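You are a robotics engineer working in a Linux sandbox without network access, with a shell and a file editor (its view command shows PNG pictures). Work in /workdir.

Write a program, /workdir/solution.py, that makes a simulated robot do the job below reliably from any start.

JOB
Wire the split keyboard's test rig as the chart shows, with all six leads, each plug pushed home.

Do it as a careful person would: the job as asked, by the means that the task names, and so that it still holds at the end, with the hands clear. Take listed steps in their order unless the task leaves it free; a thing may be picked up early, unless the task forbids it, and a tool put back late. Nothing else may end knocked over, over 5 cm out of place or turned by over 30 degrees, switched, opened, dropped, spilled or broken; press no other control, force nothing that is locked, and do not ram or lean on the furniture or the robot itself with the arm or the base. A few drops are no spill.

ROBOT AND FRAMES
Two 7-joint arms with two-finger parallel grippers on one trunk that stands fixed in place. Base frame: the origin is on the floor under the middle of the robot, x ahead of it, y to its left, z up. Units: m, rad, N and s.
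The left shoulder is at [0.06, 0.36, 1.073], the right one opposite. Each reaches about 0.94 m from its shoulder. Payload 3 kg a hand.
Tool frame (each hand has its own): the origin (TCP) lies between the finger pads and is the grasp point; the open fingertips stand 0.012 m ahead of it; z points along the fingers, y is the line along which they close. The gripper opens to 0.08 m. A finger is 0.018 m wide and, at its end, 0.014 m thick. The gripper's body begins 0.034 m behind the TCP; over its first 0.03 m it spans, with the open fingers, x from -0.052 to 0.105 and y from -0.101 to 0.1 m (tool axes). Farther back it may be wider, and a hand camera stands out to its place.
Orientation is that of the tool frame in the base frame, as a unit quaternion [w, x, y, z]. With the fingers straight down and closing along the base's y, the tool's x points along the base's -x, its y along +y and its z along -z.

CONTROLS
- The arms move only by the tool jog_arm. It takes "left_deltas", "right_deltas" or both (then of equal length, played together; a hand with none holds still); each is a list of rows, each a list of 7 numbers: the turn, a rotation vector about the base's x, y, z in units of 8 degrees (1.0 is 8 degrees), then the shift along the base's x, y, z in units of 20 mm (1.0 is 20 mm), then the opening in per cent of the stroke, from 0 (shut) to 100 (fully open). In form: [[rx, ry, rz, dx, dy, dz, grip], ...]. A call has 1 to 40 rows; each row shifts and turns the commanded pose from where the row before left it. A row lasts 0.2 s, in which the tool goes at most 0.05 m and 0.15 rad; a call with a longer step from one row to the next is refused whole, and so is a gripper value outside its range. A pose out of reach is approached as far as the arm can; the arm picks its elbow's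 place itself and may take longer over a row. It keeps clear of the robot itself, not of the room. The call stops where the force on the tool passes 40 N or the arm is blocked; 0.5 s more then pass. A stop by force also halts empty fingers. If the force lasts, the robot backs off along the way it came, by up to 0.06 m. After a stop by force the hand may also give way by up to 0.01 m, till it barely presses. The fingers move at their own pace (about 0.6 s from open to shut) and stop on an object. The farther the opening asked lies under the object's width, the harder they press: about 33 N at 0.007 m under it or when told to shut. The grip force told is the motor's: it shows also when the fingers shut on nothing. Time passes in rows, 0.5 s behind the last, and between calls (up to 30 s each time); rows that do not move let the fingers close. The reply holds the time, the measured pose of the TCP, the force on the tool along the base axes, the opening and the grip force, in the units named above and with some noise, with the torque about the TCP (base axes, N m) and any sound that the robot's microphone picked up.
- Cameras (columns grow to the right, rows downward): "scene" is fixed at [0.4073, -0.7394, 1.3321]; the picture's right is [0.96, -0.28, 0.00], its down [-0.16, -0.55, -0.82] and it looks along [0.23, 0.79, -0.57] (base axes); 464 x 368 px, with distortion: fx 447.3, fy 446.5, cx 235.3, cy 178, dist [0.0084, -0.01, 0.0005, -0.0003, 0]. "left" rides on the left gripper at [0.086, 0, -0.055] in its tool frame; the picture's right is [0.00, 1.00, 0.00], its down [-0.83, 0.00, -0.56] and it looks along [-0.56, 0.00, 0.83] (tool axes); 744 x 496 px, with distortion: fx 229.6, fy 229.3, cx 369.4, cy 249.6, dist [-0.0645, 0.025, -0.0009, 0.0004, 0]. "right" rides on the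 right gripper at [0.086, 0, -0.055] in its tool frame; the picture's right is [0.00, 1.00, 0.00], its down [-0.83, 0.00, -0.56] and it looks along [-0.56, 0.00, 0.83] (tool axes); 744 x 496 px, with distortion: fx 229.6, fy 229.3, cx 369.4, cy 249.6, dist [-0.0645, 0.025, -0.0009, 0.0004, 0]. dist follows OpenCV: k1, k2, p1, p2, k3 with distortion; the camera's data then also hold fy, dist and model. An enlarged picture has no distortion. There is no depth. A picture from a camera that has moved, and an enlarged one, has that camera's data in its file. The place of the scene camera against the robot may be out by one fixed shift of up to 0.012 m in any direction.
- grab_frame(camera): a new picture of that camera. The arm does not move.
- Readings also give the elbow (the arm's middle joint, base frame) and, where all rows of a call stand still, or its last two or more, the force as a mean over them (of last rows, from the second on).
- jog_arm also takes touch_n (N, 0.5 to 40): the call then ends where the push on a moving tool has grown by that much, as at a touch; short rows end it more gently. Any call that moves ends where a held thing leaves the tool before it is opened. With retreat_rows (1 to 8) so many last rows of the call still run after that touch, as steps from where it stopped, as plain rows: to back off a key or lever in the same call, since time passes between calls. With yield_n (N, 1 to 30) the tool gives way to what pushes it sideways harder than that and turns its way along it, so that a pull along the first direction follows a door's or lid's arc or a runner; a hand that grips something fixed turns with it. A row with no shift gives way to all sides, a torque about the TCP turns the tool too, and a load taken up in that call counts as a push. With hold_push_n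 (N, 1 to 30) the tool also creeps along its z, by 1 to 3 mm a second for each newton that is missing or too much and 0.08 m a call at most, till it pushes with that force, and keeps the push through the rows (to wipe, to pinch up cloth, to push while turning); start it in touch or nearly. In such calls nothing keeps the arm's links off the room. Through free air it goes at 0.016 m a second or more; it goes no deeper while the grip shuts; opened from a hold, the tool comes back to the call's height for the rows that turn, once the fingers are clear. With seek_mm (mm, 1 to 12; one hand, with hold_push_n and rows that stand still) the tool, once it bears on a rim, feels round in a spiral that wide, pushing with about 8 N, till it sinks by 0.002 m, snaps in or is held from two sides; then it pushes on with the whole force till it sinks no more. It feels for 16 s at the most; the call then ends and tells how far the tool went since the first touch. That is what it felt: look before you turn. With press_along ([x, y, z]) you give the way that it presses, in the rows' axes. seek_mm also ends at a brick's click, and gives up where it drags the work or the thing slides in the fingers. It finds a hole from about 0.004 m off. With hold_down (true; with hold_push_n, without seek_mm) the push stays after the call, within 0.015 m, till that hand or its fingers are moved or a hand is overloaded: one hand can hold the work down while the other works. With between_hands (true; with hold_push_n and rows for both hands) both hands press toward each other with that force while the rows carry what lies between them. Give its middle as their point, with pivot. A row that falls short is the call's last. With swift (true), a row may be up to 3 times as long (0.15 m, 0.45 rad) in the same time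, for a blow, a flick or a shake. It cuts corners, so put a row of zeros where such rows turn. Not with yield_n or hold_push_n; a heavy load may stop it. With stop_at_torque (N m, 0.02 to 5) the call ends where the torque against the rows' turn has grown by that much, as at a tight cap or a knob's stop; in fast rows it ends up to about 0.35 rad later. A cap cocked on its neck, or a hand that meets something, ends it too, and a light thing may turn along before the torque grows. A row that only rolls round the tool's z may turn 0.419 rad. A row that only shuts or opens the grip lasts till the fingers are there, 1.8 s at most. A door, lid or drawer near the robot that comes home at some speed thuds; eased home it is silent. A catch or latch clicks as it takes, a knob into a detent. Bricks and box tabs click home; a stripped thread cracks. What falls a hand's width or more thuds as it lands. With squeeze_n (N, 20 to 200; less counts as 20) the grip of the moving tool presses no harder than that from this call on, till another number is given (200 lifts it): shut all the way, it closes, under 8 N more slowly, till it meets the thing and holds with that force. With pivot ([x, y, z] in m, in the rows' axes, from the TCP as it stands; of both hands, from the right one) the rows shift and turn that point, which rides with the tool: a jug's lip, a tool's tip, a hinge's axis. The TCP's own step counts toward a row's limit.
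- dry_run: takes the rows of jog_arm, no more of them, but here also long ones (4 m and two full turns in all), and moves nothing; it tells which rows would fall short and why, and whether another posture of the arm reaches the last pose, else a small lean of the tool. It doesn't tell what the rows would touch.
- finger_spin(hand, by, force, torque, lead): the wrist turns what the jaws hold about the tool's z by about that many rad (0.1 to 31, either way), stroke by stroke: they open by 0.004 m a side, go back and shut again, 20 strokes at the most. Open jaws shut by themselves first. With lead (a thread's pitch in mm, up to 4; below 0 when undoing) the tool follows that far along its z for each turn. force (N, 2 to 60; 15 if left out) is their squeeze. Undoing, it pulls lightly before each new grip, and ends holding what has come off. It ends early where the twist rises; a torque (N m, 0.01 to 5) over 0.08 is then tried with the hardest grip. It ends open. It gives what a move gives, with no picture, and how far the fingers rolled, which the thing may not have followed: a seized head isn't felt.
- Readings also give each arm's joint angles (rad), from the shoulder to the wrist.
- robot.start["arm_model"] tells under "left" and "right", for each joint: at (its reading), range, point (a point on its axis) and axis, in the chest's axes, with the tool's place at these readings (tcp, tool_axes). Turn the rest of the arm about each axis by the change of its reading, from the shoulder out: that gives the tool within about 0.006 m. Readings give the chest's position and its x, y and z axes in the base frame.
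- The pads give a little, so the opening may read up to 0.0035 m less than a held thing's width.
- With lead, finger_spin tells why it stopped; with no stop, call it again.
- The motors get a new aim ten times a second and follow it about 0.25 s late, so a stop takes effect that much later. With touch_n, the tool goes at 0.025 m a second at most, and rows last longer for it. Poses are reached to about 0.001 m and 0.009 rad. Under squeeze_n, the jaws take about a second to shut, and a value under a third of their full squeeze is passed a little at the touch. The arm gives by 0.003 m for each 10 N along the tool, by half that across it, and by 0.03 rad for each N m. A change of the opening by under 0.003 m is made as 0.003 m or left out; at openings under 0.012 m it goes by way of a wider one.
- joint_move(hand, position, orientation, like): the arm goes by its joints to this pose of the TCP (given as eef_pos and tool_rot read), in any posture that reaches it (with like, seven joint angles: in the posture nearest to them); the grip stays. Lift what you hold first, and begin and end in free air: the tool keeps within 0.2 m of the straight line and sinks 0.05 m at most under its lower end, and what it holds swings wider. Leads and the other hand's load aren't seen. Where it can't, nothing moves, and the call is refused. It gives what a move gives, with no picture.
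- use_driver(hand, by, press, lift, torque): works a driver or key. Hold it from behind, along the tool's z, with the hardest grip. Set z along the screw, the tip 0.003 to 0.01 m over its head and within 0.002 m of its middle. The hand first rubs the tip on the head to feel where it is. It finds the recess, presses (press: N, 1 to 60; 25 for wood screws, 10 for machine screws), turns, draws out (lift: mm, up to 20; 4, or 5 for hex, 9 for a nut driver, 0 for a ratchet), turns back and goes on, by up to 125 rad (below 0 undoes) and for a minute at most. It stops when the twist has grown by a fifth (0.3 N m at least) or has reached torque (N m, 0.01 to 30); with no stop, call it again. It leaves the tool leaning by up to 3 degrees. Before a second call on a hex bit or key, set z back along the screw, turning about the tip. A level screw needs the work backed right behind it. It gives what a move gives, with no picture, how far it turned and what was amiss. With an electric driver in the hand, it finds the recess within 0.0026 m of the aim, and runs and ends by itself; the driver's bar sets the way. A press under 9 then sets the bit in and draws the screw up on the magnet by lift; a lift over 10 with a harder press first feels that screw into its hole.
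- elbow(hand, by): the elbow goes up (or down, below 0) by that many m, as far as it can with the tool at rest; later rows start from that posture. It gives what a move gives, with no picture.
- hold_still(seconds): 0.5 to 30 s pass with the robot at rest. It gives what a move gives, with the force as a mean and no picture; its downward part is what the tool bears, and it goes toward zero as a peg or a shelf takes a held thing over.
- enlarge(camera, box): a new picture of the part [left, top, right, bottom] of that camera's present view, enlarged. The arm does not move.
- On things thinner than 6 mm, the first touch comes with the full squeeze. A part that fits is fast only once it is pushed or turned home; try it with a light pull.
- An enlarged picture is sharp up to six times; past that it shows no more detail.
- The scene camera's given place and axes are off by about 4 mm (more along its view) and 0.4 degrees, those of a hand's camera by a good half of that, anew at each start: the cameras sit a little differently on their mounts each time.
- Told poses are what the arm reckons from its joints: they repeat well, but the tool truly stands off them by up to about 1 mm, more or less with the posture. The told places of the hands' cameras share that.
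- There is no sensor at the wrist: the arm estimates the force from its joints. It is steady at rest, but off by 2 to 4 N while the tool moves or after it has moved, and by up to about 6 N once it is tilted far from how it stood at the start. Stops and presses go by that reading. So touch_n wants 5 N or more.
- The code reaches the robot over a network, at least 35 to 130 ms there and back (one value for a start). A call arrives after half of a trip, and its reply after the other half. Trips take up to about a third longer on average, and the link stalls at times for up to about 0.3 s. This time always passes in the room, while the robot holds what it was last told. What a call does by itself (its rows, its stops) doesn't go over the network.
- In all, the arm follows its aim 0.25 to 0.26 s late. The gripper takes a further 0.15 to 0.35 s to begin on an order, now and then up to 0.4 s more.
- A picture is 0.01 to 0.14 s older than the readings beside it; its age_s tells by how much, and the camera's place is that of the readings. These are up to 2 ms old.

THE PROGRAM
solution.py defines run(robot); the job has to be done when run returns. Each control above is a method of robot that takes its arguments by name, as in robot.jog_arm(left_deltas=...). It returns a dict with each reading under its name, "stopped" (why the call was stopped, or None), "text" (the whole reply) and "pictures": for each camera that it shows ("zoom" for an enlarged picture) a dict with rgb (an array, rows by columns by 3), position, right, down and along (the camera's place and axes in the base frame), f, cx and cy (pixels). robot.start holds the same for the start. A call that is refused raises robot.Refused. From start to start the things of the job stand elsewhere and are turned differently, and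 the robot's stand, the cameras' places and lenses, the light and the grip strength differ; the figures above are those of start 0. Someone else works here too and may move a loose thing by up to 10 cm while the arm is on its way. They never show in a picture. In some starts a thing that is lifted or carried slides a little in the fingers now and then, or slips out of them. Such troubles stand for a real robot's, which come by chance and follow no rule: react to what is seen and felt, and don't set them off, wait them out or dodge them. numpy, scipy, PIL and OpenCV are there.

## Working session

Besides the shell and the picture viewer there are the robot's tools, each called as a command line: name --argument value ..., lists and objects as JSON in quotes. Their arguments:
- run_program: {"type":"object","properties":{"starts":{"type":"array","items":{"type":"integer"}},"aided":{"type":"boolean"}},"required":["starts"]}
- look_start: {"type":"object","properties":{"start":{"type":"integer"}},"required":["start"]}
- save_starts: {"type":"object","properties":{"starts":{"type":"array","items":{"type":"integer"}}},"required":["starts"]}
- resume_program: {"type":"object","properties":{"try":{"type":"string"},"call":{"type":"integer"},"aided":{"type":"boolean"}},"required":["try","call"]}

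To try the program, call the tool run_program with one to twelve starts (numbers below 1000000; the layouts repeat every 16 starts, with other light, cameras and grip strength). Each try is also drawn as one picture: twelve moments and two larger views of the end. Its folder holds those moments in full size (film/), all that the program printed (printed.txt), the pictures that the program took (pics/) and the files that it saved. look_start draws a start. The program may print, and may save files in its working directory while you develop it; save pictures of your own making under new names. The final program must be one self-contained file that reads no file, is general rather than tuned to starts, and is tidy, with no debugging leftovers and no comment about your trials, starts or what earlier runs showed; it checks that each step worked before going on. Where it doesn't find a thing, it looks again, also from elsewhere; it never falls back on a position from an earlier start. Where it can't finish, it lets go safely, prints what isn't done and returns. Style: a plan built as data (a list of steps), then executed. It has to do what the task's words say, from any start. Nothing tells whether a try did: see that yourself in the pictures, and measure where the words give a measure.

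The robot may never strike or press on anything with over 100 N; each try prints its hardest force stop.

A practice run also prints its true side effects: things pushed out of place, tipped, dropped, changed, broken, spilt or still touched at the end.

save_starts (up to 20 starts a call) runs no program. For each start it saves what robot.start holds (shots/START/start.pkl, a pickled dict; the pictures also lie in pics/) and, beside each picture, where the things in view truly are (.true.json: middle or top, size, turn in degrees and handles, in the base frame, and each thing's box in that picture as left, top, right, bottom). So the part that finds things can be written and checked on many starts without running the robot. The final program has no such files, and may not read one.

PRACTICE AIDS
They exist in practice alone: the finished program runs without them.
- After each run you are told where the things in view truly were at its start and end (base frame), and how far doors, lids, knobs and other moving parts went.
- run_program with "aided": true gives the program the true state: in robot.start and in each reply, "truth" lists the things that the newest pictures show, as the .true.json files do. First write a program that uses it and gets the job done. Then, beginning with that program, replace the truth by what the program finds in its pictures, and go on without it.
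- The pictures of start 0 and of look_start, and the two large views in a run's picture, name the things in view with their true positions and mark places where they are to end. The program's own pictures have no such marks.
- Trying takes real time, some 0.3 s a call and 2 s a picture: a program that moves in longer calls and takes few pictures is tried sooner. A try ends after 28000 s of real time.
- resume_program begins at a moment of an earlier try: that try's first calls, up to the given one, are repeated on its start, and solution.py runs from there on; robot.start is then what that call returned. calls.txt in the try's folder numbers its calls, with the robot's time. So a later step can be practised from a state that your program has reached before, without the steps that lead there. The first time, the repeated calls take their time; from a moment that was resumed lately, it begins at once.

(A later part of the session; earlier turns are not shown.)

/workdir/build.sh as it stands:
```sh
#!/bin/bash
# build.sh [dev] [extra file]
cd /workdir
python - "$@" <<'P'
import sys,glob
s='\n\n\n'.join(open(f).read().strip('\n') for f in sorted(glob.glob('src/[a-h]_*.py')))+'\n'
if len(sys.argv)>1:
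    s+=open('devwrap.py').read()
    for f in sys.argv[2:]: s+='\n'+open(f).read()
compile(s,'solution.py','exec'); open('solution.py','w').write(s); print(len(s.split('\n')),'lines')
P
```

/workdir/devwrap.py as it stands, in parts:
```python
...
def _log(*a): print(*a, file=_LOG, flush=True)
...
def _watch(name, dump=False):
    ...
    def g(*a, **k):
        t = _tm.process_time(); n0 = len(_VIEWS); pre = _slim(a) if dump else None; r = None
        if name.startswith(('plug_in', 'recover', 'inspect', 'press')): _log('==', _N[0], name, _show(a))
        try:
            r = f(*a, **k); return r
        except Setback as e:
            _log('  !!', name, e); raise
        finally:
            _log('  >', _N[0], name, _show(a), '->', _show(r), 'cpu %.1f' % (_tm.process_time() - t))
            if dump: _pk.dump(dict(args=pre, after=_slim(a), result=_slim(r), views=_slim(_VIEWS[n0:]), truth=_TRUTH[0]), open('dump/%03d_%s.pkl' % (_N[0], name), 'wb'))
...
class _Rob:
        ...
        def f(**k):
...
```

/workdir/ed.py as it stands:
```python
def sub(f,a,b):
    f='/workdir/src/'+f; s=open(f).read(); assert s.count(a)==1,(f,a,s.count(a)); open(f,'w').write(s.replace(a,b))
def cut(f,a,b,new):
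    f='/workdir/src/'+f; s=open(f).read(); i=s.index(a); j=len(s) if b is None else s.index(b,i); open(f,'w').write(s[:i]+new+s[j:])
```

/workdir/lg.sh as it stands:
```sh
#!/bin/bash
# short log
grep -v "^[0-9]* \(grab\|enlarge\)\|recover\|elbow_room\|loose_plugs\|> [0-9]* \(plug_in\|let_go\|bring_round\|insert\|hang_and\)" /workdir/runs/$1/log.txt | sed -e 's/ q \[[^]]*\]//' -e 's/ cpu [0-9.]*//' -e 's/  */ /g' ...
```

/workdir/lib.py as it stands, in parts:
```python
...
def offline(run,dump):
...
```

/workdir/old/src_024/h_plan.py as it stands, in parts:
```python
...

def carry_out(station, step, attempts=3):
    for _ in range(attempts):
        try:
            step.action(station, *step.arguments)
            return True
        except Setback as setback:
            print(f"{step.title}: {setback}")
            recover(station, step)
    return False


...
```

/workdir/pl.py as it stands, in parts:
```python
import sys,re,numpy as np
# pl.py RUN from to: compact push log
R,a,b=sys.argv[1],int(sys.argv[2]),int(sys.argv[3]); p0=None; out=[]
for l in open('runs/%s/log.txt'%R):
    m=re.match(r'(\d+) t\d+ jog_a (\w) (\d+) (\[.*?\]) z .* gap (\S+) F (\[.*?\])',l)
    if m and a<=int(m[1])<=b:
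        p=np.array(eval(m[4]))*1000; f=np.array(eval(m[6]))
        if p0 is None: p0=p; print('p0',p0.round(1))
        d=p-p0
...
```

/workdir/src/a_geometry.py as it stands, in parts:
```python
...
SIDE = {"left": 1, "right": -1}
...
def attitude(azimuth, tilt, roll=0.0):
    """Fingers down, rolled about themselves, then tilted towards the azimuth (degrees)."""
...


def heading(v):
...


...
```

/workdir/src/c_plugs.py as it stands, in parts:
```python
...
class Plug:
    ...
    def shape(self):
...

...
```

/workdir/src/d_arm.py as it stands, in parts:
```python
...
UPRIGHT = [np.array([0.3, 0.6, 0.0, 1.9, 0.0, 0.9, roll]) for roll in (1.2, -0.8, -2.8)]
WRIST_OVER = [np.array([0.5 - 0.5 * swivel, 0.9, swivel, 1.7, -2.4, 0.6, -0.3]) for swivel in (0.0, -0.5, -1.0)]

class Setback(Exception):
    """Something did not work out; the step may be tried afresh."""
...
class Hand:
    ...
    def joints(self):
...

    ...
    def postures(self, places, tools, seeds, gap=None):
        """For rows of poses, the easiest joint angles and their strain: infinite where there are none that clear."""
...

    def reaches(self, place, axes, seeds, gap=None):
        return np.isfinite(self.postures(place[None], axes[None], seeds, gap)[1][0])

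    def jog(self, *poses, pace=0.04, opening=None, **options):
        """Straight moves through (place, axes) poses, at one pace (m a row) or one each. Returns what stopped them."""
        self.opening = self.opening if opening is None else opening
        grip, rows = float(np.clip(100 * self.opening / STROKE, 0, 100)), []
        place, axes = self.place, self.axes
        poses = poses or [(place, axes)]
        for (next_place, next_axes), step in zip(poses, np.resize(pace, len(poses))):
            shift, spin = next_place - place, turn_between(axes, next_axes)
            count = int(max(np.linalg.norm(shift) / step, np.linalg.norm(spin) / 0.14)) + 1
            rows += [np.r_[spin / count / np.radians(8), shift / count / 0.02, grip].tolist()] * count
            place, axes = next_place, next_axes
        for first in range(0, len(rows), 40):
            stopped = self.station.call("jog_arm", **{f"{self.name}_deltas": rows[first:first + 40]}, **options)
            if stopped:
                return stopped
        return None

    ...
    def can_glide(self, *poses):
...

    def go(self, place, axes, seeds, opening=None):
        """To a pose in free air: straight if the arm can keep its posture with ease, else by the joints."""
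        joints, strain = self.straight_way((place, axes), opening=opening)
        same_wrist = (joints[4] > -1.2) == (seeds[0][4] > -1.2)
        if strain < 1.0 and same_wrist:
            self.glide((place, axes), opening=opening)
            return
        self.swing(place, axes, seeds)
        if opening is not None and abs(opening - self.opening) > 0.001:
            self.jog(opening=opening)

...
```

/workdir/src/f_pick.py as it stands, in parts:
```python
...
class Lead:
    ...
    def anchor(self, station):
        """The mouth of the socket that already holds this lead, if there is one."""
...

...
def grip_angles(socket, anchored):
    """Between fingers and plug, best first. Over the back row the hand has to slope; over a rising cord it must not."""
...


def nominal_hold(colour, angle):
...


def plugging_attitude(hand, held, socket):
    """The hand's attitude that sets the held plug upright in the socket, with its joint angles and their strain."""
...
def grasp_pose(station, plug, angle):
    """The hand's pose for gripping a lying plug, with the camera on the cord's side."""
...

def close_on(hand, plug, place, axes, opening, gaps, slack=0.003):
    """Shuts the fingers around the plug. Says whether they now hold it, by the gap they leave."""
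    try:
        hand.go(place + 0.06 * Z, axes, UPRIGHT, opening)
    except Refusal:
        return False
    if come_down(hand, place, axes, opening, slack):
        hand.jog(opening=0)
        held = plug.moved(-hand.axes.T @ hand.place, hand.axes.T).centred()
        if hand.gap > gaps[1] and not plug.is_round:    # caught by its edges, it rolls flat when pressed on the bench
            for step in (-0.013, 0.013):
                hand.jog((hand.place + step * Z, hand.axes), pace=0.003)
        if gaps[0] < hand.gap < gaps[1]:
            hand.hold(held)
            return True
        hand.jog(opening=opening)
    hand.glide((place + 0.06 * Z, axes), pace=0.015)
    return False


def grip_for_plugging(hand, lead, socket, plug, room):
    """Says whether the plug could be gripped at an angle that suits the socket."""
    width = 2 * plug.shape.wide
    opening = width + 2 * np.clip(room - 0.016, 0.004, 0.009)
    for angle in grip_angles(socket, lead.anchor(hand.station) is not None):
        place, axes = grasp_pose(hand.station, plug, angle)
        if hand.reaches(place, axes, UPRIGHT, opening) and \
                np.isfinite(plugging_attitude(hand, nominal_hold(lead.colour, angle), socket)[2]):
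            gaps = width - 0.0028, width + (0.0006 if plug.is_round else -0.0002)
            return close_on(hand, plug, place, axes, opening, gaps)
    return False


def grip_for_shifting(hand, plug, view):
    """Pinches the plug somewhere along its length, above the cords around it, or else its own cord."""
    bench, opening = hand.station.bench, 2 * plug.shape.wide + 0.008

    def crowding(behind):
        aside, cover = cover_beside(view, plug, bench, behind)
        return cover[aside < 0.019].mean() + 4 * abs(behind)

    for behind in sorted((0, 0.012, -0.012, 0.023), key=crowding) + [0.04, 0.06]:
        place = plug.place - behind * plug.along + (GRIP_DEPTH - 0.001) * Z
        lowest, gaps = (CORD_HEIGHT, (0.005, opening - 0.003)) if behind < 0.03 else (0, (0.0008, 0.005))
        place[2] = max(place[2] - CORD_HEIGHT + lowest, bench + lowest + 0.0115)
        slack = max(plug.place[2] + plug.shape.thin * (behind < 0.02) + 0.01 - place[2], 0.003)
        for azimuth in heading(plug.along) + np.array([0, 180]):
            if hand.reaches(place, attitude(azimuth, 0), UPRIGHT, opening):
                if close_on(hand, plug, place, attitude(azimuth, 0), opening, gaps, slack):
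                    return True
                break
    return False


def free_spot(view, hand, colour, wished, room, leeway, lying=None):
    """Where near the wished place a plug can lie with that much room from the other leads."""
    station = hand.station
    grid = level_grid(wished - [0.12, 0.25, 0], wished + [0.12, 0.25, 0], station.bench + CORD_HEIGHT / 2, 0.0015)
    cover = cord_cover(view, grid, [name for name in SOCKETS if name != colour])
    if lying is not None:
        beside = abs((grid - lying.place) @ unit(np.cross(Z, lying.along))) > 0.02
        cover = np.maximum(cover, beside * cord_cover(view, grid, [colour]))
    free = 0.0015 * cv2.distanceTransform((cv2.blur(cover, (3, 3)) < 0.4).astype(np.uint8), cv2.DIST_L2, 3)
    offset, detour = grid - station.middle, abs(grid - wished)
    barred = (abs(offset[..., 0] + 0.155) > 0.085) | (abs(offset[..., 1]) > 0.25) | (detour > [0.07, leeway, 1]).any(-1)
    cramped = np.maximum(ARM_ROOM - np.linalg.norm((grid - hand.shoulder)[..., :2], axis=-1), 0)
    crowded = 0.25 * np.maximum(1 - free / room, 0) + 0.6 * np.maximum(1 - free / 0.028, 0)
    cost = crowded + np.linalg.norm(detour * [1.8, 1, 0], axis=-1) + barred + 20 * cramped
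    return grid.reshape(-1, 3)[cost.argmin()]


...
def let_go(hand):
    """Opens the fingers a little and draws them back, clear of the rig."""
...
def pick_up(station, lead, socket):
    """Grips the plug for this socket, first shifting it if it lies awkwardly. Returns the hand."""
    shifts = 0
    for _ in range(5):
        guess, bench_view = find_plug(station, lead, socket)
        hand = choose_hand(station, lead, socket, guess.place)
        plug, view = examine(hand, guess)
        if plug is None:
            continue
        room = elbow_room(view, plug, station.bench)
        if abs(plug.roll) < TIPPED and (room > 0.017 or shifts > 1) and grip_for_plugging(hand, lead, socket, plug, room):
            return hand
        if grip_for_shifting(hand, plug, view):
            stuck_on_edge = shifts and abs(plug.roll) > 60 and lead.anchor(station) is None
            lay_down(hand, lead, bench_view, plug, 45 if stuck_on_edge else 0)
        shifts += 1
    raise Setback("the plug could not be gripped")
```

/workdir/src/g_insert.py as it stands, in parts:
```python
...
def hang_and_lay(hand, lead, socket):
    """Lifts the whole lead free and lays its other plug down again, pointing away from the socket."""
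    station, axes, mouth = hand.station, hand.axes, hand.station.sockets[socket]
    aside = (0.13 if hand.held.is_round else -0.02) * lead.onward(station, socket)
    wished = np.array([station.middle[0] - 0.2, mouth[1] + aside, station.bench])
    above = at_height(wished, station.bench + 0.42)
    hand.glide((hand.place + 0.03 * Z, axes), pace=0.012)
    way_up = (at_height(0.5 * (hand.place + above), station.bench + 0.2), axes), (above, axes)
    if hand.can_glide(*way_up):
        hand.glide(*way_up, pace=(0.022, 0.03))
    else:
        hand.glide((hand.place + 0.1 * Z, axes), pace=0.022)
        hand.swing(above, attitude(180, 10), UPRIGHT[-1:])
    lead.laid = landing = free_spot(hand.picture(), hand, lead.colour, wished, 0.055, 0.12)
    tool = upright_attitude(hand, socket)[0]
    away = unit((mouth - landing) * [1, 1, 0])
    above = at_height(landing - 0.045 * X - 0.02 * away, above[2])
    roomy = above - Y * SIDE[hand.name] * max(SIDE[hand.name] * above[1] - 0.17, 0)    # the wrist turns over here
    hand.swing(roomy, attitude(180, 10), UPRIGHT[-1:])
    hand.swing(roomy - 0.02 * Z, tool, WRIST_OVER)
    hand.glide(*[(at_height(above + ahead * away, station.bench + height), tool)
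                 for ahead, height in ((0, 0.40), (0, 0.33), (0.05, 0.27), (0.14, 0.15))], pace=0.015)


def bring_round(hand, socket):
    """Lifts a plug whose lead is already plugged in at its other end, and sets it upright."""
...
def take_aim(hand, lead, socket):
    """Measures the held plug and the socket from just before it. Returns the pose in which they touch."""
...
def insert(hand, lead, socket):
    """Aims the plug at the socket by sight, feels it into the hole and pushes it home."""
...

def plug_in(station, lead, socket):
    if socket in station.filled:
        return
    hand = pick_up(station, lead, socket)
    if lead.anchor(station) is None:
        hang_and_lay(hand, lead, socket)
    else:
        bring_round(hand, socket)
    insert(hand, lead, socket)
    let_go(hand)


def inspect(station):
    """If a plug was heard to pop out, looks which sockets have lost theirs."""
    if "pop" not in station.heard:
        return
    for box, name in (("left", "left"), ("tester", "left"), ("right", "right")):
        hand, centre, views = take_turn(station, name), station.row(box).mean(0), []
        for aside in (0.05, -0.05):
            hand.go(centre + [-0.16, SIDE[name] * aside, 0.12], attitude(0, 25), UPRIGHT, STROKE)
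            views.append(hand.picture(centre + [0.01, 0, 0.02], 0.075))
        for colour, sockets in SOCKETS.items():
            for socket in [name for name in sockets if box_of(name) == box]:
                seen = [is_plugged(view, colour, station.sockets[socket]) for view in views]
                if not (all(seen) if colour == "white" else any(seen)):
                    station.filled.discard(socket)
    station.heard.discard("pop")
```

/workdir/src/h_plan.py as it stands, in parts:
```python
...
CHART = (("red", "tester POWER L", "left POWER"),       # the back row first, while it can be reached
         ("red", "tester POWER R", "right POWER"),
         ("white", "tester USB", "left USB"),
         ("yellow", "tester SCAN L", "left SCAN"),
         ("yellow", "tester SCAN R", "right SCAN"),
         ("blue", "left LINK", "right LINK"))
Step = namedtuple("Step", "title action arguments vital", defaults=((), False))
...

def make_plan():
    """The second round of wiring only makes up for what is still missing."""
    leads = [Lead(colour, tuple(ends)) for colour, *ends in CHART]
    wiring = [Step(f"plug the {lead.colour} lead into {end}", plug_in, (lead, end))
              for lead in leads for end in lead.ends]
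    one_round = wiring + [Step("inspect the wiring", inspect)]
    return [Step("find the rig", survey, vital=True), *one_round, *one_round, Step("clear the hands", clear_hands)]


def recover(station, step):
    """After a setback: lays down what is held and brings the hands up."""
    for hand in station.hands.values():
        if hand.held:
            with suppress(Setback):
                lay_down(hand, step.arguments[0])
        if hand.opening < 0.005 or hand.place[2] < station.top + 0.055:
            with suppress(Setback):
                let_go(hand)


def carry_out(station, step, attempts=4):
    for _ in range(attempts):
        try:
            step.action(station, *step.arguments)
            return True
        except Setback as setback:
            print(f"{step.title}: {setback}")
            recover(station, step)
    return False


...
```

```bash
cd /workdir && python - <<'P'
from ed import *
cut('d_arm.py','    def reaches(self','    def jog(','')
sub('d_arm.py','''        same_wrist = (joints[4] > -1.2) == (seeds[0][4] > -1.2)
''','''        same_wrist = any((joints[4] > -1.2) == (seed[4] > -1.2) and abs(joints[6] - seed[6]) < 3 for seed in seeds)
''')
sub('d_arm.py','''WRIST_OVER =''','''TURNED_BACK = UPRIGHT[-1:]    # the hand's camera is on the side away from the robot
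WRIST_OVER =''')
sub('f_pick.py','''def close_on(hand, plug, place, axes, opening, gaps, slack=0.003):''','''def close_on(hand, plug, place, axes, seeds, opening, gaps, slack=0.003):''')
sub('f_pick.py','hand.go(place + 0.06 * Z, axes, UPRIGHT, opening)','hand.go(place + 0.06 * Z, axes, seeds, opening)')
cut('f_pick.py','    for angle in grip_angles(socket, lead.anchor(hand.station) is not None):','def grip_for_shifting','''    anchored = lead.anchor(hand.station) is not None
    seeds = TURNED_BACK if anchored else UPRIGHT    # turning the long way round would wind an anchored cord up
    for angle in grip_angles(socket, anchored):
        place, axes = grasp_pose(hand.station, plug, angle)
        if np.isfinite(hand.postures(place[None], axes[None], seeds, opening)[1][0]) and \\
                np.isfinite(plugging_attitude(hand, nominal_hold(lead.colour, angle), socket)[2]):
            gaps = width - 0.0028, width + (0.0006 if plug.is_round else -0.0002)
            return close_on(hand, plug, place, axes, seeds, opening, gaps)
    return False


''')
cut('f_pick.py','        for azimuth in heading(plug.along) + np.array([0, 180]):','def free_spot','''        joints, strain = hand.postures(np.array([place, place]), tools, UPRIGHT, opening)
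        best = np.argmin(strain + abs(joints[:, 6] - hand.kinematics.range[6].mean()))    # room to turn both ways
        if np.isfinite(strain[best]) and close_on(hand, plug, place, tools[best], UPRIGHT, opening, gaps, slack):
            return True
    return False


''')
sub('f_pick.py','''    bench, opening = hand.station.bench, 2 * plug.shape.wide + 0.008
''','''    bench, opening = hand.station.bench, 2 * plug.shape.wide + 0.008
    tools = np.array([attitude(heading(plug.along) + half_turn, 0) for half_turn in (0, 180)])
''')
sub('f_pick.py','''    for _ in range(5):
        guess, bench_view''','''    for _ in range(6):
        if "pop" in station.heard:
            raise Setback("a plug was pulled out")
        guess, bench_view''')
s=open('src/g_insert.py').read().replace('UPRIGHT[-1:]','TURNED_BACK'); open('src/g_insert.py','w').write(s)
sub('g_insert.py','''    roomy = above - Y * SIDE[hand.name] * max(SIDE[hand.name] * above[1] - 0.17, 0)    # the wrist turns over here
''','''    roomy = above - Y * SIDE[hand.name] * max(SIDE[hand.name] * above[1] - 0.17, 0)    # the wrist turns over here,
    roomy[0] = max(roomy[0], wished[0] - 0.01)                                         # well above the bench
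''')
cut('g_insert.py','def plug_in','def inspect','')
open('src/g_insert.py','a').write('''

def plug_in(station, lead, socket):
    inspect(station)
    if socket in station.filled:
        return
    hand = pick_up(station, lead, socket)
    if lead.anchor(station) is None:
        hang_and_lay(hand, lead, socket)
    else:
        bring_round(hand, socket)
    insert(hand, lead, socket)
    let_go(hand)
''')
cut('h_plan.py','def make_plan','def recover','''def make_plan():
    """Each lead is gone over twice, and then all once more; a step that finds its plug in place does nothing."""
    leads = [Lead(colour, tuple(ends)) for colour, *ends in CHART]
    pairs = [[Step(f"plug the {lead.colour} lead into {end}", plug_in, (lead, end)) for end in lead.ends]
             for lead in leads]
    return [Step("find the rig", survey, vital=True),
            *[step for pair in pairs for step in 2 * pair],
            *[step for pair in pairs for step in pair],
            Step("inspect the wiring", inspect),
            Step("clear the hands", clear_hands)]


''')
sub('h_plan.py','attempts=4','attempts=3')
s=open('devwrap.py').read()
s=s.replace("        t = _tm.process_time(); n0","        if name == 'inspect' and 'pop' not in a[0].heard or name == 'plug_in' and a[2] in a[0].filled and 'pop' not in a[0].heard: return f(*a, **k)\n        t = _tm.process_time(); n0")
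open('devwrap.py','w').write(s)
P
./build.sh && python undef.py; cat > t44.py <<'P'
from lib import *
st,d=offline('024_start59','447_find_plug')
for n,h in st.hands.items():
  for x in (0.47,0.6):
    for y in (0.25,0.1,0,-0.15):
        y*=SIDE[n]
        az=np.arange(60,301,20); T=np.array([attitude(a,15) for a in az])
        j,s=h.postures(np.tile([x,y,0.76],(len(az),1)),T,TURNED_BACK,0.02)
        print(n,x,y,' '.join('%d:%.1f'%(a,q) for a,q,z in zip(az,j[:,6],s) if np.isfinite(z)))
P
python t44.py
```

```text
1476 lines
unused: ['run']
left 0.47 0.25 
left 0.47 0.1 80:-3.5 100:-3.4 120:-3.3 140:-3.1 160:-2.9 180:-2.7 200:-2.5 220:-2.3 240:-2.1 260:-1.9 280:-1.8 300:-1.5
left 0.47 0 80:-3.5 100:-3.4 120:-3.2 140:-3.0 160:-2.8 180:-2.6 200:-2.3 220:-2.1 240:-1.9 260:-1.7 280:-1.4 300:-1.2
left 0.47 -0.15 80:-3.5 100:-3.4 120:-3.1 140:-2.9 160:-2.6 180:-2.4 200:-2.1 220:-1.9 240:-1.6 260:-1.3 280:-1.0 300:-0.7
left 0.6 0.25 120:-3.5 160:-3.2 180:-3.0 200:-2.8 240:-2.3 300:-1.7
left 0.6 0.1 300:-1.3
left 0.6 0 120:-3.4 200:-2.4 280:-1.4 300:-1.0
left 0.6 -0.15 100:-3.5 160:-2.8 180:-2.5 240:-1.6 260:-1.3
right 0.47 -0.25 60:-2.1 80:-2.2 100:-2.3 120:-2.5 140:-2.6 160:-2.8 180:-3.0 200:-3.2 220:-3.3 240:-3.4 260:-3.5 280:-3.6
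right 0.47 -0.1 60:-1.5 80:-1.8 100:-1.9 120:-2.1 140:-2.3 160:-2.5 180:-2.7 200:-2.9 220:-3.1 240:-3.3 260:-3.4 280:-3.5
right 0.47 0 60:-1.2 80:-1.4 100:-1.7 120:-1.9 140:-2.1 160:-2.3 180:-2.6 200:-2.8 220:-3.0 240:-3.2 260:-3.4 280:-3.5
right 0.47 0.15 60:-0.7 80:-1.0 100:-1.3 120:-1.6 140:-1.9 160:-2.1 180:-2.4 200:-2.6 220:-2.9 240:-3.1 260:-3.4 280:-3.5
right 0.6 -0.25 60:-1.7 140:-2.6 220:-3.4
right 0.6 -0.1 60:-1.3 140:-2.3 160:-2.5
right 0.6 0 120:-1.9 200:-2.9 280:-3.6
right 0.6 0.15 60:-0.7 220:-3.1
```

```bash
cd /workdir && cat > exp2.py <<'P'
_ins0 = insert; _AP = APPROACHES; _K = [0]
def insert(hand, lead, socket):
    global APPROACHES
    _K[0] += 1; k = 1 + (_K[0] + _K[0] // 4) % 2
    APPROACHES = (_AP[k], _AP[0], _AP[3 - k]); _log('  approach', k)
    touch, tool = take_aim(hand, lead, socket)
    if not hand.can_glide(*[(touch + [a, 0, u], tool) for a, u in _AP[k]]): APPROACHES = _AP
    return _ins0(hand, lead, socket)
P
./build.sh dev exp2.py
```

```text
1573 lines
```

run_program --starts '[66,67,71,75]' --aided true

```text
start 66: the program ran to its end; ended at 1849 s after 1105 calls; force stops 0; side effects: none; picture: runs/027_start66/film.png
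truly, at the start (base frame, m): yellow scan lead middle [0.58, 0.218, 0.743]; yellow plug middle [0.686, 0.242, 0.745], turned -88.0 degrees; yellow plug middle [0.687, 0.2, 0.745], turned -88.0 degrees; red power lead middle [0.599, 0.111, 0.743]; red plug middle [0.703, 0.138, 0.746], turned -87.0 degrees; red plug middle [0.705, 0.096, 0.746], turned -87.0 degrees; blue link lead middle [0.597, 0.046, 0.743]; blue plug middle [0.704, 0.065, 0.745], turned -91.0 degrees; blue plug middle [0.703, 0.023, 0.745], turned -91.0 degrees; white usb lead middle [0.613, -0.085, 0.745]; white plug middle [0.705, -0.034, 0.744], turned -72.0 degrees; white plug middle [0.718, -0.074, 0.744], turned -72.0 degrees; red power lead middle [0.519, -0.074, 0.742]; red plug middle [0.625, -0.062, 0.746], turned -95.0 degrees; red plug middle [0.621, -0.103, 0.746], turned -95.0 degrees; yellow scan lead middle [0.557, -0.216, 0.743]
truly, at the end (base frame, m): yellow scan lead middle [0.809, 0.105, 0.821]; yellow plug middle [0.791, 0.035, 0.791], turned 97.0 degrees; yellow plug middle [0.791, 0.172, 0.791], turned -59.0 degrees; red power lead middle [0.862, 0.126, 0.828]; red plug middle [0.833, 0.014, 0.793], turned 117.0 degrees; red plug middle [0.791, 0.212, 0.794], turned 117.0 degrees; blue link lead middle [0.781, -0.007, 0.802]; blue plug middle [0.791, -0.11, 0.791], turned -141.0 degrees; blue plug middle [0.791, 0.09, 0.791], turned 83.0 degrees; white usb lead middle [0.777, 0.08, 0.797]; white plug middle [0.791, -0.01, 0.794], turned -89.0 degrees; white plug middle [0.791, 0.131, 0.794], turned 90.0 degrees; red power lead middle [0.808, -0.116, 0.81]; red plug middle [0.792, -0.227, 0.794], turned -80.0 degrees; red plug middle [0.833, -0.034, 0.793], turned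 99.0 degrees; yellow scan lead middle [0.779, -0.112, 0.792]
plug the white lead into tester USB: the plug fell out of the socket
plug the white lead into tester USB: the plug could not be gripped
plug the white lead into tester USB: the right arm fell short: None
plug the white lead into left USB: the plug slipped out of the fingers
plug the white lead into tester USB: the plug could not be gripped
plug the yellow lead into right SCAN: the plug sits too crooked for its socket
All six leads are plugged in.

start 67: the program ran to its end; ended at 964 s after 523 calls; force stops 0; side effects: none; picture: runs/027_start67/film.png
truly, at the start (base frame, m): yellow scan lead middle [0.626, 0.18, 0.743]; yellow plug middle [0.737, 0.18, 0.745], turned -109.0 degrees; yellow plug middle [0.723, 0.141, 0.745], turned -109.0 degrees; red power lead middle [0.56, -0.008, 0.744]; red plug middle [0.656, 0.043, 0.746], turned -73.0 degrees; red plug middle [0.664, 0.003, 0.746], turned -78.0 degrees; blue link lead middle [0.584, -0.053, 0.743]; blue plug middle [0.691, -0.042, 0.745], turned -86.0 degrees; blue plug middle [0.689, -0.081, 0.745], turned -95.0 degrees; white usb lead middle [0.614, -0.13, 0.742]; white plug middle [0.721, -0.128, 0.744], turned -100.0 degrees; white plug middle [0.713, -0.169, 0.744], turned -100.0 degrees; red power lead middle [0.605, -0.275, 0.743]; red plug middle [0.691, -0.212, 0.746], turned -65.0 degrees; red plug middle [0.708, -0.25, 0.746], turned -65.0 degrees; yellow scan lead middle [0.594, -0.347, 0.743]
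truly, at the end (base frame, m): yellow scan lead middle [0.781, 0.003, 0.797]; yellow plug middle [0.791, -0.065, 0.791], turned 96.0 degrees; yellow plug middle [0.791, 0.072, 0.791], turned 13.0 degrees; red power lead middle [0.814, 0.015, 0.814]; red plug middle [0.833, -0.086, 0.793], turned 107.0 degrees; blue link lead middle [0.788, -0.097, 0.808]; blue plug middle [0.8, -0.212, 0.791], turned -122.0 degrees; blue plug middle [0.791, -0.01, 0.791], turned 100.0 degrees; white usb lead middle [0.798, -0.073, 0.797]; white plug middle [0.791, -0.11, 0.794], turned 89.0 degrees; white plug middle [0.791, 0.029, 0.794], turned -91.0 degrees; red power lead middle [0.83, -0.241, 0.822]; red plug middle [0.792, -0.329, 0.793], turned -153.0 degrees; red plug middle [0.833, -0.134, 0.793], turned 85.0 degrees; yellow scan lead middle [0.813, -0.231, 0.821]; yellow plug middle [0.795, -0.283, 0.791], turned -134.0 degrees
All six leads are plugged in.

start 71: the program ran to its end; ended at 914 s after 529 calls; force stops 1, the hardest at 40 N; side effects: none; picture: runs/027_start71/film.png
truly, at the start (base frame, m): yellow scan lead middle [0.643, 0.176, 0.743]; yellow plug middle [0.745, 0.214, 0.745], turned -81.0 degrees; yellow plug middle [0.752, 0.172, 0.745], turned -81.0 degrees; red power lead middle [0.546, 0.005, 0.743]; red plug middle [0.642, 0.048, 0.746], turned -72.0 degrees; red plug middle [0.653, 0.011, 0.746], turned -84.0 degrees; blue link lead middle [0.569, -0.054, 0.743]; blue plug middle [0.677, -0.035, 0.745], turned -88.0 degrees; blue plug middle [0.675, -0.076, 0.745], turned -92.0 degrees; white usb lead middle [0.537, -0.126, 0.742]; white plug middle [0.644, -0.118, 0.744], turned -98.0 degrees; white plug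 middle [0.638, -0.16, 0.744], turned -98.0 degrees; red power lead middle [0.52, -0.21, 0.743]; red plug middle [0.625, -0.195, 0.746], turned -93.0 degrees; red plug middle [0.623, -0.236, 0.746], turned -93.0 degrees; yellow scan lead middle [0.474, -0.317, 0.742]
truly, at the end (base frame, m): yellow scan lead middle [0.72, -0.014, 0.805]; yellow plug middle [0.741, -0.065, 0.791], turned -53.0 degrees; yellow plug middle [0.741, 0.072, 0.791], turned -54.0 degrees; red power lead middle [0.774, 0.022, 0.815]; red plug middle [0.783, -0.086, 0.793], turned 113.0 degrees; red plug middle [0.741, 0.112, 0.793], turned -44.0 degrees; blue link lead middle [0.739, -0.098, 0.81]; blue plug middle [0.736, -0.219, 0.791], turned -97.0 degrees; blue plug middle [0.741, -0.01, 0.791], turned 84.0 degrees; white usb lead middle [0.756, -0.071, 0.805]; white plug middle [0.741, -0.11, 0.794], turned 90.0 degrees; white plug middle [0.741, 0.03, 0.794], turned -91.0 degrees; red power lead middle [0.774, -0.245, 0.82]; red plug middle [0.735, -0.336, 0.794], turned -166.0 degrees; red plug middle [0.783, -0.134, 0.793], turned 85.0 degrees; yellow scan lead middle [0.755, -0.233, 0.821]
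All six leads are plugged in.

start 75: the program ran to its end; ended at 1011 s after 574 calls; force stops 0; side effects: none; picture: runs/027_start75/film.png
truly, at the start (base frame, m): yellow scan lead middle [0.513, 0.236, 0.743]; yellow plug middle [0.624, 0.224, 0.745], turned -124.0 degrees; yellow plug middle [0.6, 0.189, 0.745], turned -124.0 degrees; red power lead middle [0.464, 0.059, 0.743]; red plug middle [0.568, 0.086, 0.746], turned -87.0 degrees; red plug middle [0.57, 0.044, 0.746], turned -87.0 degrees; blue link lead middle [0.475, -0.003, 0.743]; blue plug middle [0.583, 0.01, 0.745], turned -94.0 degrees; blue plug middle [0.58, -0.031, 0.745], turned -94.0 degrees; white usb lead middle [0.521, -0.102, 0.742]; white plug middle [0.623, -0.073, 0.744], turned -86.0 degrees; white plug middle [0.626, -0.115, 0.744], turned -86.0 degrees; red power lead middle [0.49, -0.245, 0.743]; red plug middle [0.586, -0.198, 0.746], turned -75.0 degrees; red plug middle [0.596, -0.238, 0.746], turned -75.0 degrees; yellow scan lead middle [0.511, -0.351, 0.743]
truly, at the end (base frame, m): yellow scan lead middle [0.68, 0.051, 0.795]; yellow plug middle [0.691, -0.015, 0.791], turned 80.0 degrees; yellow plug middle [0.696, 0.126, 0.791], turned -64.0 degrees; red power lead middle [0.753, 0.061, 0.814]; red plug middle [0.695, 0.166, 0.793], turned -145.0 degrees; red plug middle [0.733, -0.036, 0.793], turned 81.0 degrees; blue link lead middle [0.684, -0.049, 0.803]; blue plug middle [0.691, -0.16, 0.791], turned -128.0 degrees; blue plug middle [0.696, 0.044, 0.791], turned 87.0 degrees; white usb lead middle [0.688, 0.021, 0.793]; white plug middle [0.691, -0.06, 0.794], turned 90.0 degrees; white plug middle [0.696, 0.084, 0.794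], turned -90.0 degrees; red power lead middle [0.729, -0.188, 0.821]; red plug middle [0.691, -0.277, 0.794], turned -154.0 degrees; red plug middle [0.733, -0.084, 0.793], turned 102.0 degrees; yellow scan lead middle [0.747, -0.166, 0.828]
All six leads are plugged in.
```

```bash
cd /workdir; ./ss.sh '027_*'; cat sl.sh
```

```text
# 027_start66
36 red t POWER L: nogl p4 | p3 | 109 red t POWER R: sh p3 | 169 red r POWER: sh p3 | 222 white t USB: p17-FAIL regrip p0-FAIL regrip !!the plug fell out of the socket RECOVER280 | 282 white t USB: ex- ex- ex- sh sh sh !!the plug could not be gripped RECOVER375 | 377 white t USB: sh sh sh sh sh sh !!the right arm fell short: None RECOVER498 nogl | 509 white l USB: thud@525 !!the plug slipped out of the fingers RECOVER525 | 527 white l USB: sh p4 | 588 white t USB: sh sh sh sh sh sh !!the plug could not be gripped RECOVER712 | 712 white t USB: sh sh p0-FAIL regrip p16-FAIL regrip POP@805 p3 | INSPECT818 | p6 | p6 | p3 | 958 yellow r SCAN: !!the plug sits too crooked for its socket RECOVER982 | p3 | p3 | p3
# 027_start67
p3 | p3 | p3 | p2 | 176 white t USB: miss miss p6 | p6 | p9 | p5 | p3 | p5 | p5 | p5
# 027_start71
p3 | p10 | 111 red t POWER R: F40@125 g- sh p3 | p3 | p2 | p3 | 281 yellow t SCAN L: g- sh p8 | p4 | p4 | p4 | p3 | p2
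# 027_start75
p3 | p3 | p3 | p2 | p3 | 217 white l USB: sh sh p4 | p10 | p4 | 380 yellow t SCAN R: g- sh p2 | 447 yellow r SCAN: ref p4 | p3 | p4
#!/bin/bash
/workdir/lg.sh $1 $2 $3 260 | grep "==\|!!\|STOP\|went\|heard\|examine\|sight_held\|REFUS\|grip_for_shifting\|push \[\|free_spot${4:+\|$4}" | sed -e 's/examine \[.*\] ->/examine/' -e 's/ F \[[^]]*\]//' -e 's/free_spot.*->/spot/' -e 's/sight_held \[[a-z]* held//' -e 's/grip_for_shifting.*->/shift/' -e 's/push \[.*->/push/' -e 's/topple.*/topple/' -e 's/jog_a //' -e 's/ \.\]$//' -e 's/\] -> None//' -e 's/ z \[[^]]*\]//' -e 's/plug_in \[\. //' | awk '!/!! plug_in/' | cut -c1-130
```

```bash
cd /workdir && ./sl.sh 027_start66 222 282 "take_aim"; python pl.py 027_start66 246 280 g;  ./sl.sh 027_start66 760 818 "take_aim"; python pl.py 027_start66 772 816 g; python t26.py 027_start66 | head -30
```

```text
== 222 white tester USB]
 > 232 examine [<white [ 0.696 -0.0429 0.7455] az32 p0.1 r2 q0.74>
 > 240 spot [ 0.5901 -0.0342 0.7432]
 > 246 ([0.9681 1.3099 8.2818] ang 69.9 q0.77)
 > 247 take_aim [right held([0.9681 1.3099 8.2818] ang 69.9 q0.77) white tester USB] -> [[ 0.782 -0.0086 0.8051] M]
 > 250 ([1.9881 1.105 7.273 ] ang 69.6 q0.76)
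 > 251 take_aim [right held([1.9881 1.105 7.273 ] ang 69.6 q0.76) white tester USB] -> [[ 0.7826 -0.009 0.8039] M]
253 t479 r 3 [0.7852, -0.0108, 0.8055] gap 0.0154 went: [0.0022, -0.0014, -0.0022]
254 t480 r 16 [0.7849, -0.0109, 0.8056] gap 0.0154 STOP: touch T7
 > 272 push False
 > 277 push False
 !! seat the plug fell out of the socket
 !! insert the plug fell out of the socket
== 282 white tester USB]
p0 [732.9   9.2 830.2]
248 (0.0 0.0 0.0|0 1 0) g15.4 252 (50.1 -18.8 -22.5|-0 -1 3) g15.4 253 (52.3 -20.0 -24.7|-2 5 8) g15.4 254 (52.0 -20.1 -24.6|-2 3 4) g15.4 stop 255 (52.3 -20.9 -24.6|-4 5 12) g15.4 256 (51.8 -21.3 -24.6|0 6 11) g15.4 257 (51.6 -21.5 -24.8|0 5 16) g15.4 258 (51.4 -21.5 -24.8|-1 4 19) g15.4 259 (51.2 -21.6 -24.9|0 5 22) g15.4 260 (52.4 -21.4 -25.7|-2 4 22) g15.4 261 (52.1 -21.5 -25.7|4 7 20) g15.4 262 (51.6 -21.4 -25.9|2 7 22) g15.4 263 (52.2 -21.5 -26.4|-1 6 22) g15.4 264 (52.0 -21.5 -26.4|3 6 22) g15.4 265 (47.6 -21.6 -26.5|9 9 20) g15.4 266 (46.4 -21.5 -26.3|6 8 22) g15.4 267 (47.6 -21.7 -27.5|2 6 22) g15.4 268 (47.2 -21.7 -27.5|6 7 21) g15.4 269 (46.7 -21.4 -27.6|5 7 21) g15.4 270 (46.8 -21.3 -27.9|-0 5 23) g15.4 271 (47.9 -21.4 -29.1|-1 4 21) g15.7 272 (49.1 -23.6 -30.1|1 2 3) g15.4 273 (49.1 -23.7 -29.2|1 2 1) g24.4 274 (51.3 -19.5 -2.2|-0 2 -0) g24.4 275 (51.3 -19.4 -2.2|-0 1 -0) g0.0 276 (48.4 -20.9 -16.7|-1 2 2) g0.0 277 (48.6 -20.9 -16.4|-1 2 2) g0.0 278 (48.6 -20.9 -16.4|-0 2 2) g24.1 279 (49.0 -19.2 -24.2|-1 1 2) g24.1 280 (49.0 -19.2 -24.1|-1 1 2) g0.0
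 > 762 examine [<white [0.5844 0.1519 0.745 ] az174 p-0.5 r12 q0.76>
 > 771 ([-5.1522 0.7666 11.9873] ang 74.9 q0.87)
 > 772 take_aim [left held([-5.1522 0.7666 11.9873] ang 74.9 q0.87) white tester USB] -> [[ 0.7799 -0.0089 0.8113] M]
 > 775 ([-5.3482 0.8771 12.0719] ang 75.4 q0.82)
 > 776 take_aim [left held([-5.3482 0.8771 12.0719] ang 75.4 q0.82) white tester USB] -> [[ 0.7798 -0.0091 0.8114] M]
778 t1296 l 3 [0.7799, -0.0103, 0.8032] gap 0.0151 went: [-0.0004, -0.0007, -0.0035]
779 t1298 l 16 [0.7801, -0.0096, 0.7987] gap 0.0151 STOP: touch T7 heard: snap
 > 780 push False
784 t1307 l 16 [0.7823, -0.0087, 0.8284] gap 0.0025 STOP: touch T7
 > 801 push False
805 t1328 l 5 [0.7822, -0.009, 0.8334] gap 0.0154 heard: pop
 > 808 ([-12.8846 0.5811 12.7881] ang 75.3 q0.89)
 > 809 take_aim [left held([-12.8846 0.5811 12.7881] ang 75.3 q0.89) white tester USB] -> [[ 0.781 -0.0091 0.8189] M]
811 t1344 l 3 [0.7826, -0.0112, 0.8114] gap 0.0154 STOP: sank went: [0.0015, -0.0022, -0.0048]
812 t1346 l 16 [0.7827, -0.0111, 0.8114] gap 0.0154 STOP: touch T7
815 t1349 l 1 [0.7828, -0.0104, 0.8061] gap 0.0154 heard: snap
 > 816 push True
== 818 white left USB]
== 818 inspect [.]
p0 [729.3   9.  835.7]
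773 (0.0 0.0 0.0|2 -1 -2) g15.1 777 (51.1 -18.0 -21.2|2 -2 -2) g15.1 778 (50.6 -19.3 -32.5|-0 -3 8) g15.1 779 (50.8 -18.6 -37.0|4 -4 -7) g15.1 SNAP 780 (50.9 -18.7 -35.8|-0 -2 -9) g15.1 781 (51.0 -18.8 -35.3|1 -0 0) g24.1 782 (53.1 -17.6 -6.2|2 -1 -1) g24.1 783 (53.1 -17.7 -6.0|2 -1 -1) g2.5 784 (53.0 -17.7 -7.3|4 -3 -0) g2.5 stop 785 (53.1 -17.8 -8.1|4 -2 6) g2.5 786 (54.0 -18.0 -8.4|4 -2 10) g2.5 787 (53.7 -18.1 -8.6|4 -3 12) g2.5 788 (54.0 -18.1 -8.8|3 -3 16) g2.5 789 (54.3 -18.2 -8.9|3 -3 19) g2.5 790 (54.0 -18.2 -9.1|4 -4 21) g2.5 791 (54.3 -18.2 -9.2|4 -3 26) g2.5 792 (54.5 -18.1 -9.4|4 -4 30) g2.2 793 (55.7 -18.3 -9.3|2 -3 29) g2.2 794 (57.6 -18.2 -9.2|2 -2 29) g2.2 795 (55.9 -18.2 -9.2|3 -3 29) g2.2 796 (54.0 -18.0 -9.2|5 -3 29) g2.2 797 (47.7 -18.0 -9.0|6 -4 30) g2.5 798 (50.3 -18.0 -9.2|4 -3 29) g2.5 799 (53.5 -17.8 -9.1|4 -4 29) g2.5 800 (51.9 -17.8 -9.1|4 -4 29) g2.2 801 (52.9 -18.4 -8.0|4 -2 0) g2.2 802 (52.1 -18.2 -9.1|2 -2 -1) g24.1 803 (52.9 -18.2 -30.0|1 -2 0) g24.1 804 (52.8 -18.4 -29.8|2 -2 0) g15.4 805 (52.9 -18.0 -2.3|3 -2 -2) g15.4 806 (2.7 -1.7 -0.7|2 -1 -1) g15.1 810 (51.4 -17.9 -12.8|2 -2 -0) g15.1 811 (53.3 -20.2 -24.3|-2 -0 1) g15.4 stop 812 (53.4 -20.1 -24.3|2 -1 0) g15.4 stop 813 (53.3 -20.2 -24.6|-2 1 10) g15.4 814 (53.1 -19.7 -25.3|-2 -0 12) g15.4 815 (53.5 -19.4 -29.6|-1 -1 10) g15.4 SNAP 816 (53.8 -19.4 -29.6|0 -2 3) g15.4
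runs/027_start66
62 tester POWER L l held err [-0.4 -1.0  2.3] tilt 6 ahead 9.2 23.3,14.8,3.6
66 tester POWER L l held err [-0.6 -0.6  2.6] tilt 2 ahead 9.6 23.3,14.8,3.6
95 left POWER     l held err [-0.2 -0.3 -0.1] tilt 1 ahead 7.9 80.7,11.6,3.6
99 left POWER     l held err [-0.1 -1.3 -0.7] tilt 0 ahead 7.8 80.7,11.6,3.6
101 left LINK      r held err - tilt - ahead 7.7 80.7,11.6,3.6
101 left LINK      r held err - tilt - ahead 8.1 80.7,11.6,3.6
105 right LINK     r held err [-0.5 -0.8  1.3] tilt 1 ahead 10.3 
105 right LINK     r held err [-0.9 -1.1  2.4] tilt 0 ahead 9.6 
108 right LINK     r held err [-0.9 -0.5  1.1] tilt 2 ahead 9.0 
108 right LINK     r held err [-1.4 -0.2  0.6] tilt 0 ahead 9.0 
154 tester POWER R r held err [-1.5 -0.8  4.0] tilt 2 ahead 8.1 23.5,65.8,4.3
158 tester POWER R r held err [-1.3 -0.5  4.9] tilt 2 ahead 8.4 23.5,65.8,4.3
207 right POWER    r held err [-0.1 -0.6 -2.0] tilt 2 ahead 8.3 83.8,74.7,2.7
211 right POWER    r held err [-1.4 -0.3  1.0] tilt 1 ahead 8.2 83.8,74.7,2.7
246 tester USB     r held err [-2.5 -0.4  5.1] tilt 0 ahead 8.2 85.2,89.2,5.5
250 tester USB     r held err [-2.7  0.0  6.6] tilt 3 ahead 7.5 85.2,89.2,5.5
572 left USB       l held err [ 0.2 -1.1 -1.3] tilt 5 ahead 8.9 77.4,31.1,2.8
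576 left USB       l held err [ 0.1 -0.7 -1.1] tilt 2 ahead 10.2 77.4,31.1,2.8
771 tester USB     l held err [-0.5 -0.2 -1.2] tilt 1 ahead 10.2 79.9,89.7,3.2
775 tester USB     l held err [-0.4 -0.3 -0.6] tilt 0 ahead 10.3 79.9,89.7,3.2
808 tester USB     l held err [ 0.3 -0.4 -2.7] tilt 1 ahead 9.3 82.6,88.8,11.4
862 tester SCAN L  l held err [-0.6 -1.2 -1.3] tilt 4 ahead 8.7 79.9,35.1,3.8
867 tester SCAN L  l held err [ 0.3 -0.6 -1.2] tilt 2 ahead 9.5 79.9,35.1,3.8
900 left SCAN      l held err [-0.5 -0.9 -1.3] tilt 1 ahead 7.9 85.0,71.5,3.2
904 left SCAN      l held err [-0.2 -0.3 -1.5] tilt 2 ahead 8.5 85.0,71.5,3.2
944 tester SCAN R  r held err - tilt - ahead 7.7 81.5,45.8,2.0
948 tester SCAN R  r held err - tilt - ahead 7.9 81.5,45.8,2.0
977 right SCAN     r held err - tilt - ahead 7.8 
981 right SCAN     r held err - tilt - ahead 4.5 
```

```bash
cd /workdir && ./lg.sh 027_start66 282 770 260 | grep "==\|examine\|grip_for\|!! plug\|free_spot\|NOGL\|heard" | sed -e 's/examine \[\([lr]\)[a-z]* <white \(\[[^]]*\]\).*\] ->/ex \1 \2/' -e 's/grip_for_shifting.*->/sh/' -e 's/free_spot.*->/spot/' -e 's/<white//' | awk '/ ex /{printf "\n"} {printf "%s",$0}' | sed -e 's/ > [0-9]* sh True//' -e 's/> \.\]//' | cut -c1-200
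```

```text
== 282 plug_in [. white tester USB]
 > 292 ex r [ 0.6101 -0.0345 0.7457] [None .]
 > 301 ex r [ 0.5961 -0.0452 0.7457] [None .]
 > 310 ex r [ 0.6021 -0.0542 0.7457] [None .]
 > 322 ex r [ 0.5961 -0.0283 0.7457] [ [ 0.5826 -0.0392 0.7493] az-55 p-1.1 r-91 q0.75 > 326 spot [ 0.7001 -0.0388 0.7432]
 > 343 ex r [ 0.7021 -0.0389 0.7457] [ [ 0.6972 -0.0387 0.7489] az-12 p0.2 r88 q0.78 > 347 spot [ 0.7001 -0.0385 0.7432]
 > 364 ex r [ 0.6981 -0.0439 0.7457] [ [ 0.6928 -0.0425 0.7491] az-13 p0.4 r89 q0.78 > 368 spot [ 0.7001 -0.042 0.7432] !! plug_in the plug could not be gripped== 377 plug_in [. white tester USB]
 > 387 ex r [ 0.7001 -0.0473 0.7457] [ [ 0.6943 -0.0457 0.7483] az-9 p0.1 r89 q0.76 > 391 spot [ 0.7001 -0.0453 0.7432]
 > 407 ex r [ 0.7041 -0.0445 0.7457] [ [ 0.6982 -0.044 0.7489] az-1 p-0.1 r-90 q0.78 > 411 spot [ 0.7001 -0.0428 0.7432]
 > 427 ex r [ 0.6981 -0.0455 0.7457] [ [ 0.6945 -0.0454 0.7483] az-4 p0.5 r89 q0.80 > 431 spot [ 0.7001 -0.045 0.7432]
 > 448 ex r [ 0.7001 -0.0489 0.7457] [ [ 0.6954 -0.0487 0.7484] az-3 p-0.0 r89 q0.83 > 452 spot [ 0.7001 -0.0482 0.7432]
 > 468 ex r [ 0.6981 -0.0356 0.7457] [ [ 0.6929 -0.0361 0.7488] az-3 p0.8 r-91 q0.82 > 472 spot [ 0.7001 -0.035 0.7432]
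 > 489 ex r [ 0.6901 -0.0208 0.7457] [ [ 0.6849 -0.021 0.7485] az3 p-0.1 r88 q0.83 > 493 spot [ 0.7001 -0.0204 0.7432] !! plug_in the right arm fell short: None > NOGLIDE 499 right [array([0.6401, 0.1
 > 519 ex l [0.6461 0.1441 0.7457] [ [0.646 0.1397 0.7434] az69 p-0.1 r-2 q0.74 > 523 grip_for_plugging [left held([-3.4743 -0. 13.2148] ang 72.0 q0.00) white left USB  [0.646 0.1397 0.7434] az69 p-0.
 > 536 ex l [0.6721 0.1836 0.7457] [ [0.6684 0.1762 0.7465] az30 p-0.7 r-90 q0.78 > 541 spot [0.7031 0.1581 0.7432]
 > 558 ex l [0.7081 0.1443 0.7457] [ [0.7061 0.1443 0.7445] az17 p4.0 r1 q0.74 > 562 grip_for_plugging [left held([-3.762 0. 11.6041] ang 72.1 q0.00) white left USB  [0.7061 0.1443 0.7445] az17 p4.0 r
 > 598 ex l [0.6301 0.1354 0.7457] [ [0.6337 0.1357 0.7463] az123 p0.4 r89 q0.81 > 602 spot [ 0.5851 -0.0122 0.7432]
 > 619 ex l [ 0.5801 -0.0123 0.7457] [ [ 0.586 -0.0105 0.7479] az-163 p-0.2 r78 q0.79 > 623 spot [0.5851 0.1553 0.7432]
 > 639 ex l [0.5781 0.1512 0.7457] [ [0.5846 0.1511 0.7477] az146 p0.0 r76 q0.78 > 643 spot [ 0.5851 -0.0122 0.7432]
 > 660 ex l [ 0.5841 -0.0157 0.7457] [ [ 0.5892 -0.015 0.7482] az-159 p-0.5 r67 q0.76 > 664 spot [0.5851 0.1553 0.7432]
 > 680 ex l [0.5801 0.151 0.7457] [ [0.5859 0.152 0.7472] az157 p0.5 r-100 q0.69 > 684 spot [ 0.5851 -0.0122 0.7432]
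 > 701 ex l [ 0.5861 -0.0186 0.7457] [ [ 0.59 -0.0155 0.7479] az-158 p-0.7 r52 q0.73 > 705 spot [0.5851 0.1553 0.7432] !! plug_in the plug could not be gripped== 712 plug_in [. white tester USB]
 > 721 ex l [0.5801 0.1475 0.7457] [ [0.5859 0.1488 0.7482] az155 p0.1 r70 q0.75 > 725 spot [ 0.5851 -0.0137 0.7432]
 > 742 ex l [ 0.5881 -0.0219 0.7457] [ [ 0.5914 -0.0199 0.7475] az-157 p-0.4 r40 q0.74 > 746 spot [0.5851 0.1553 0.7432]
 > 762 ex l [0.5821 0.1544 0.7457] [ [0.5844 0.1519 0.745 ] az174 p-0.5 r12 q0.76 > 766 grip_for_plugging [left held([-4.6802 -0. 12.11 ] ang 75.1 q0.00) white tester USB  [0.5844 0.1519 0.745 ] az174
```

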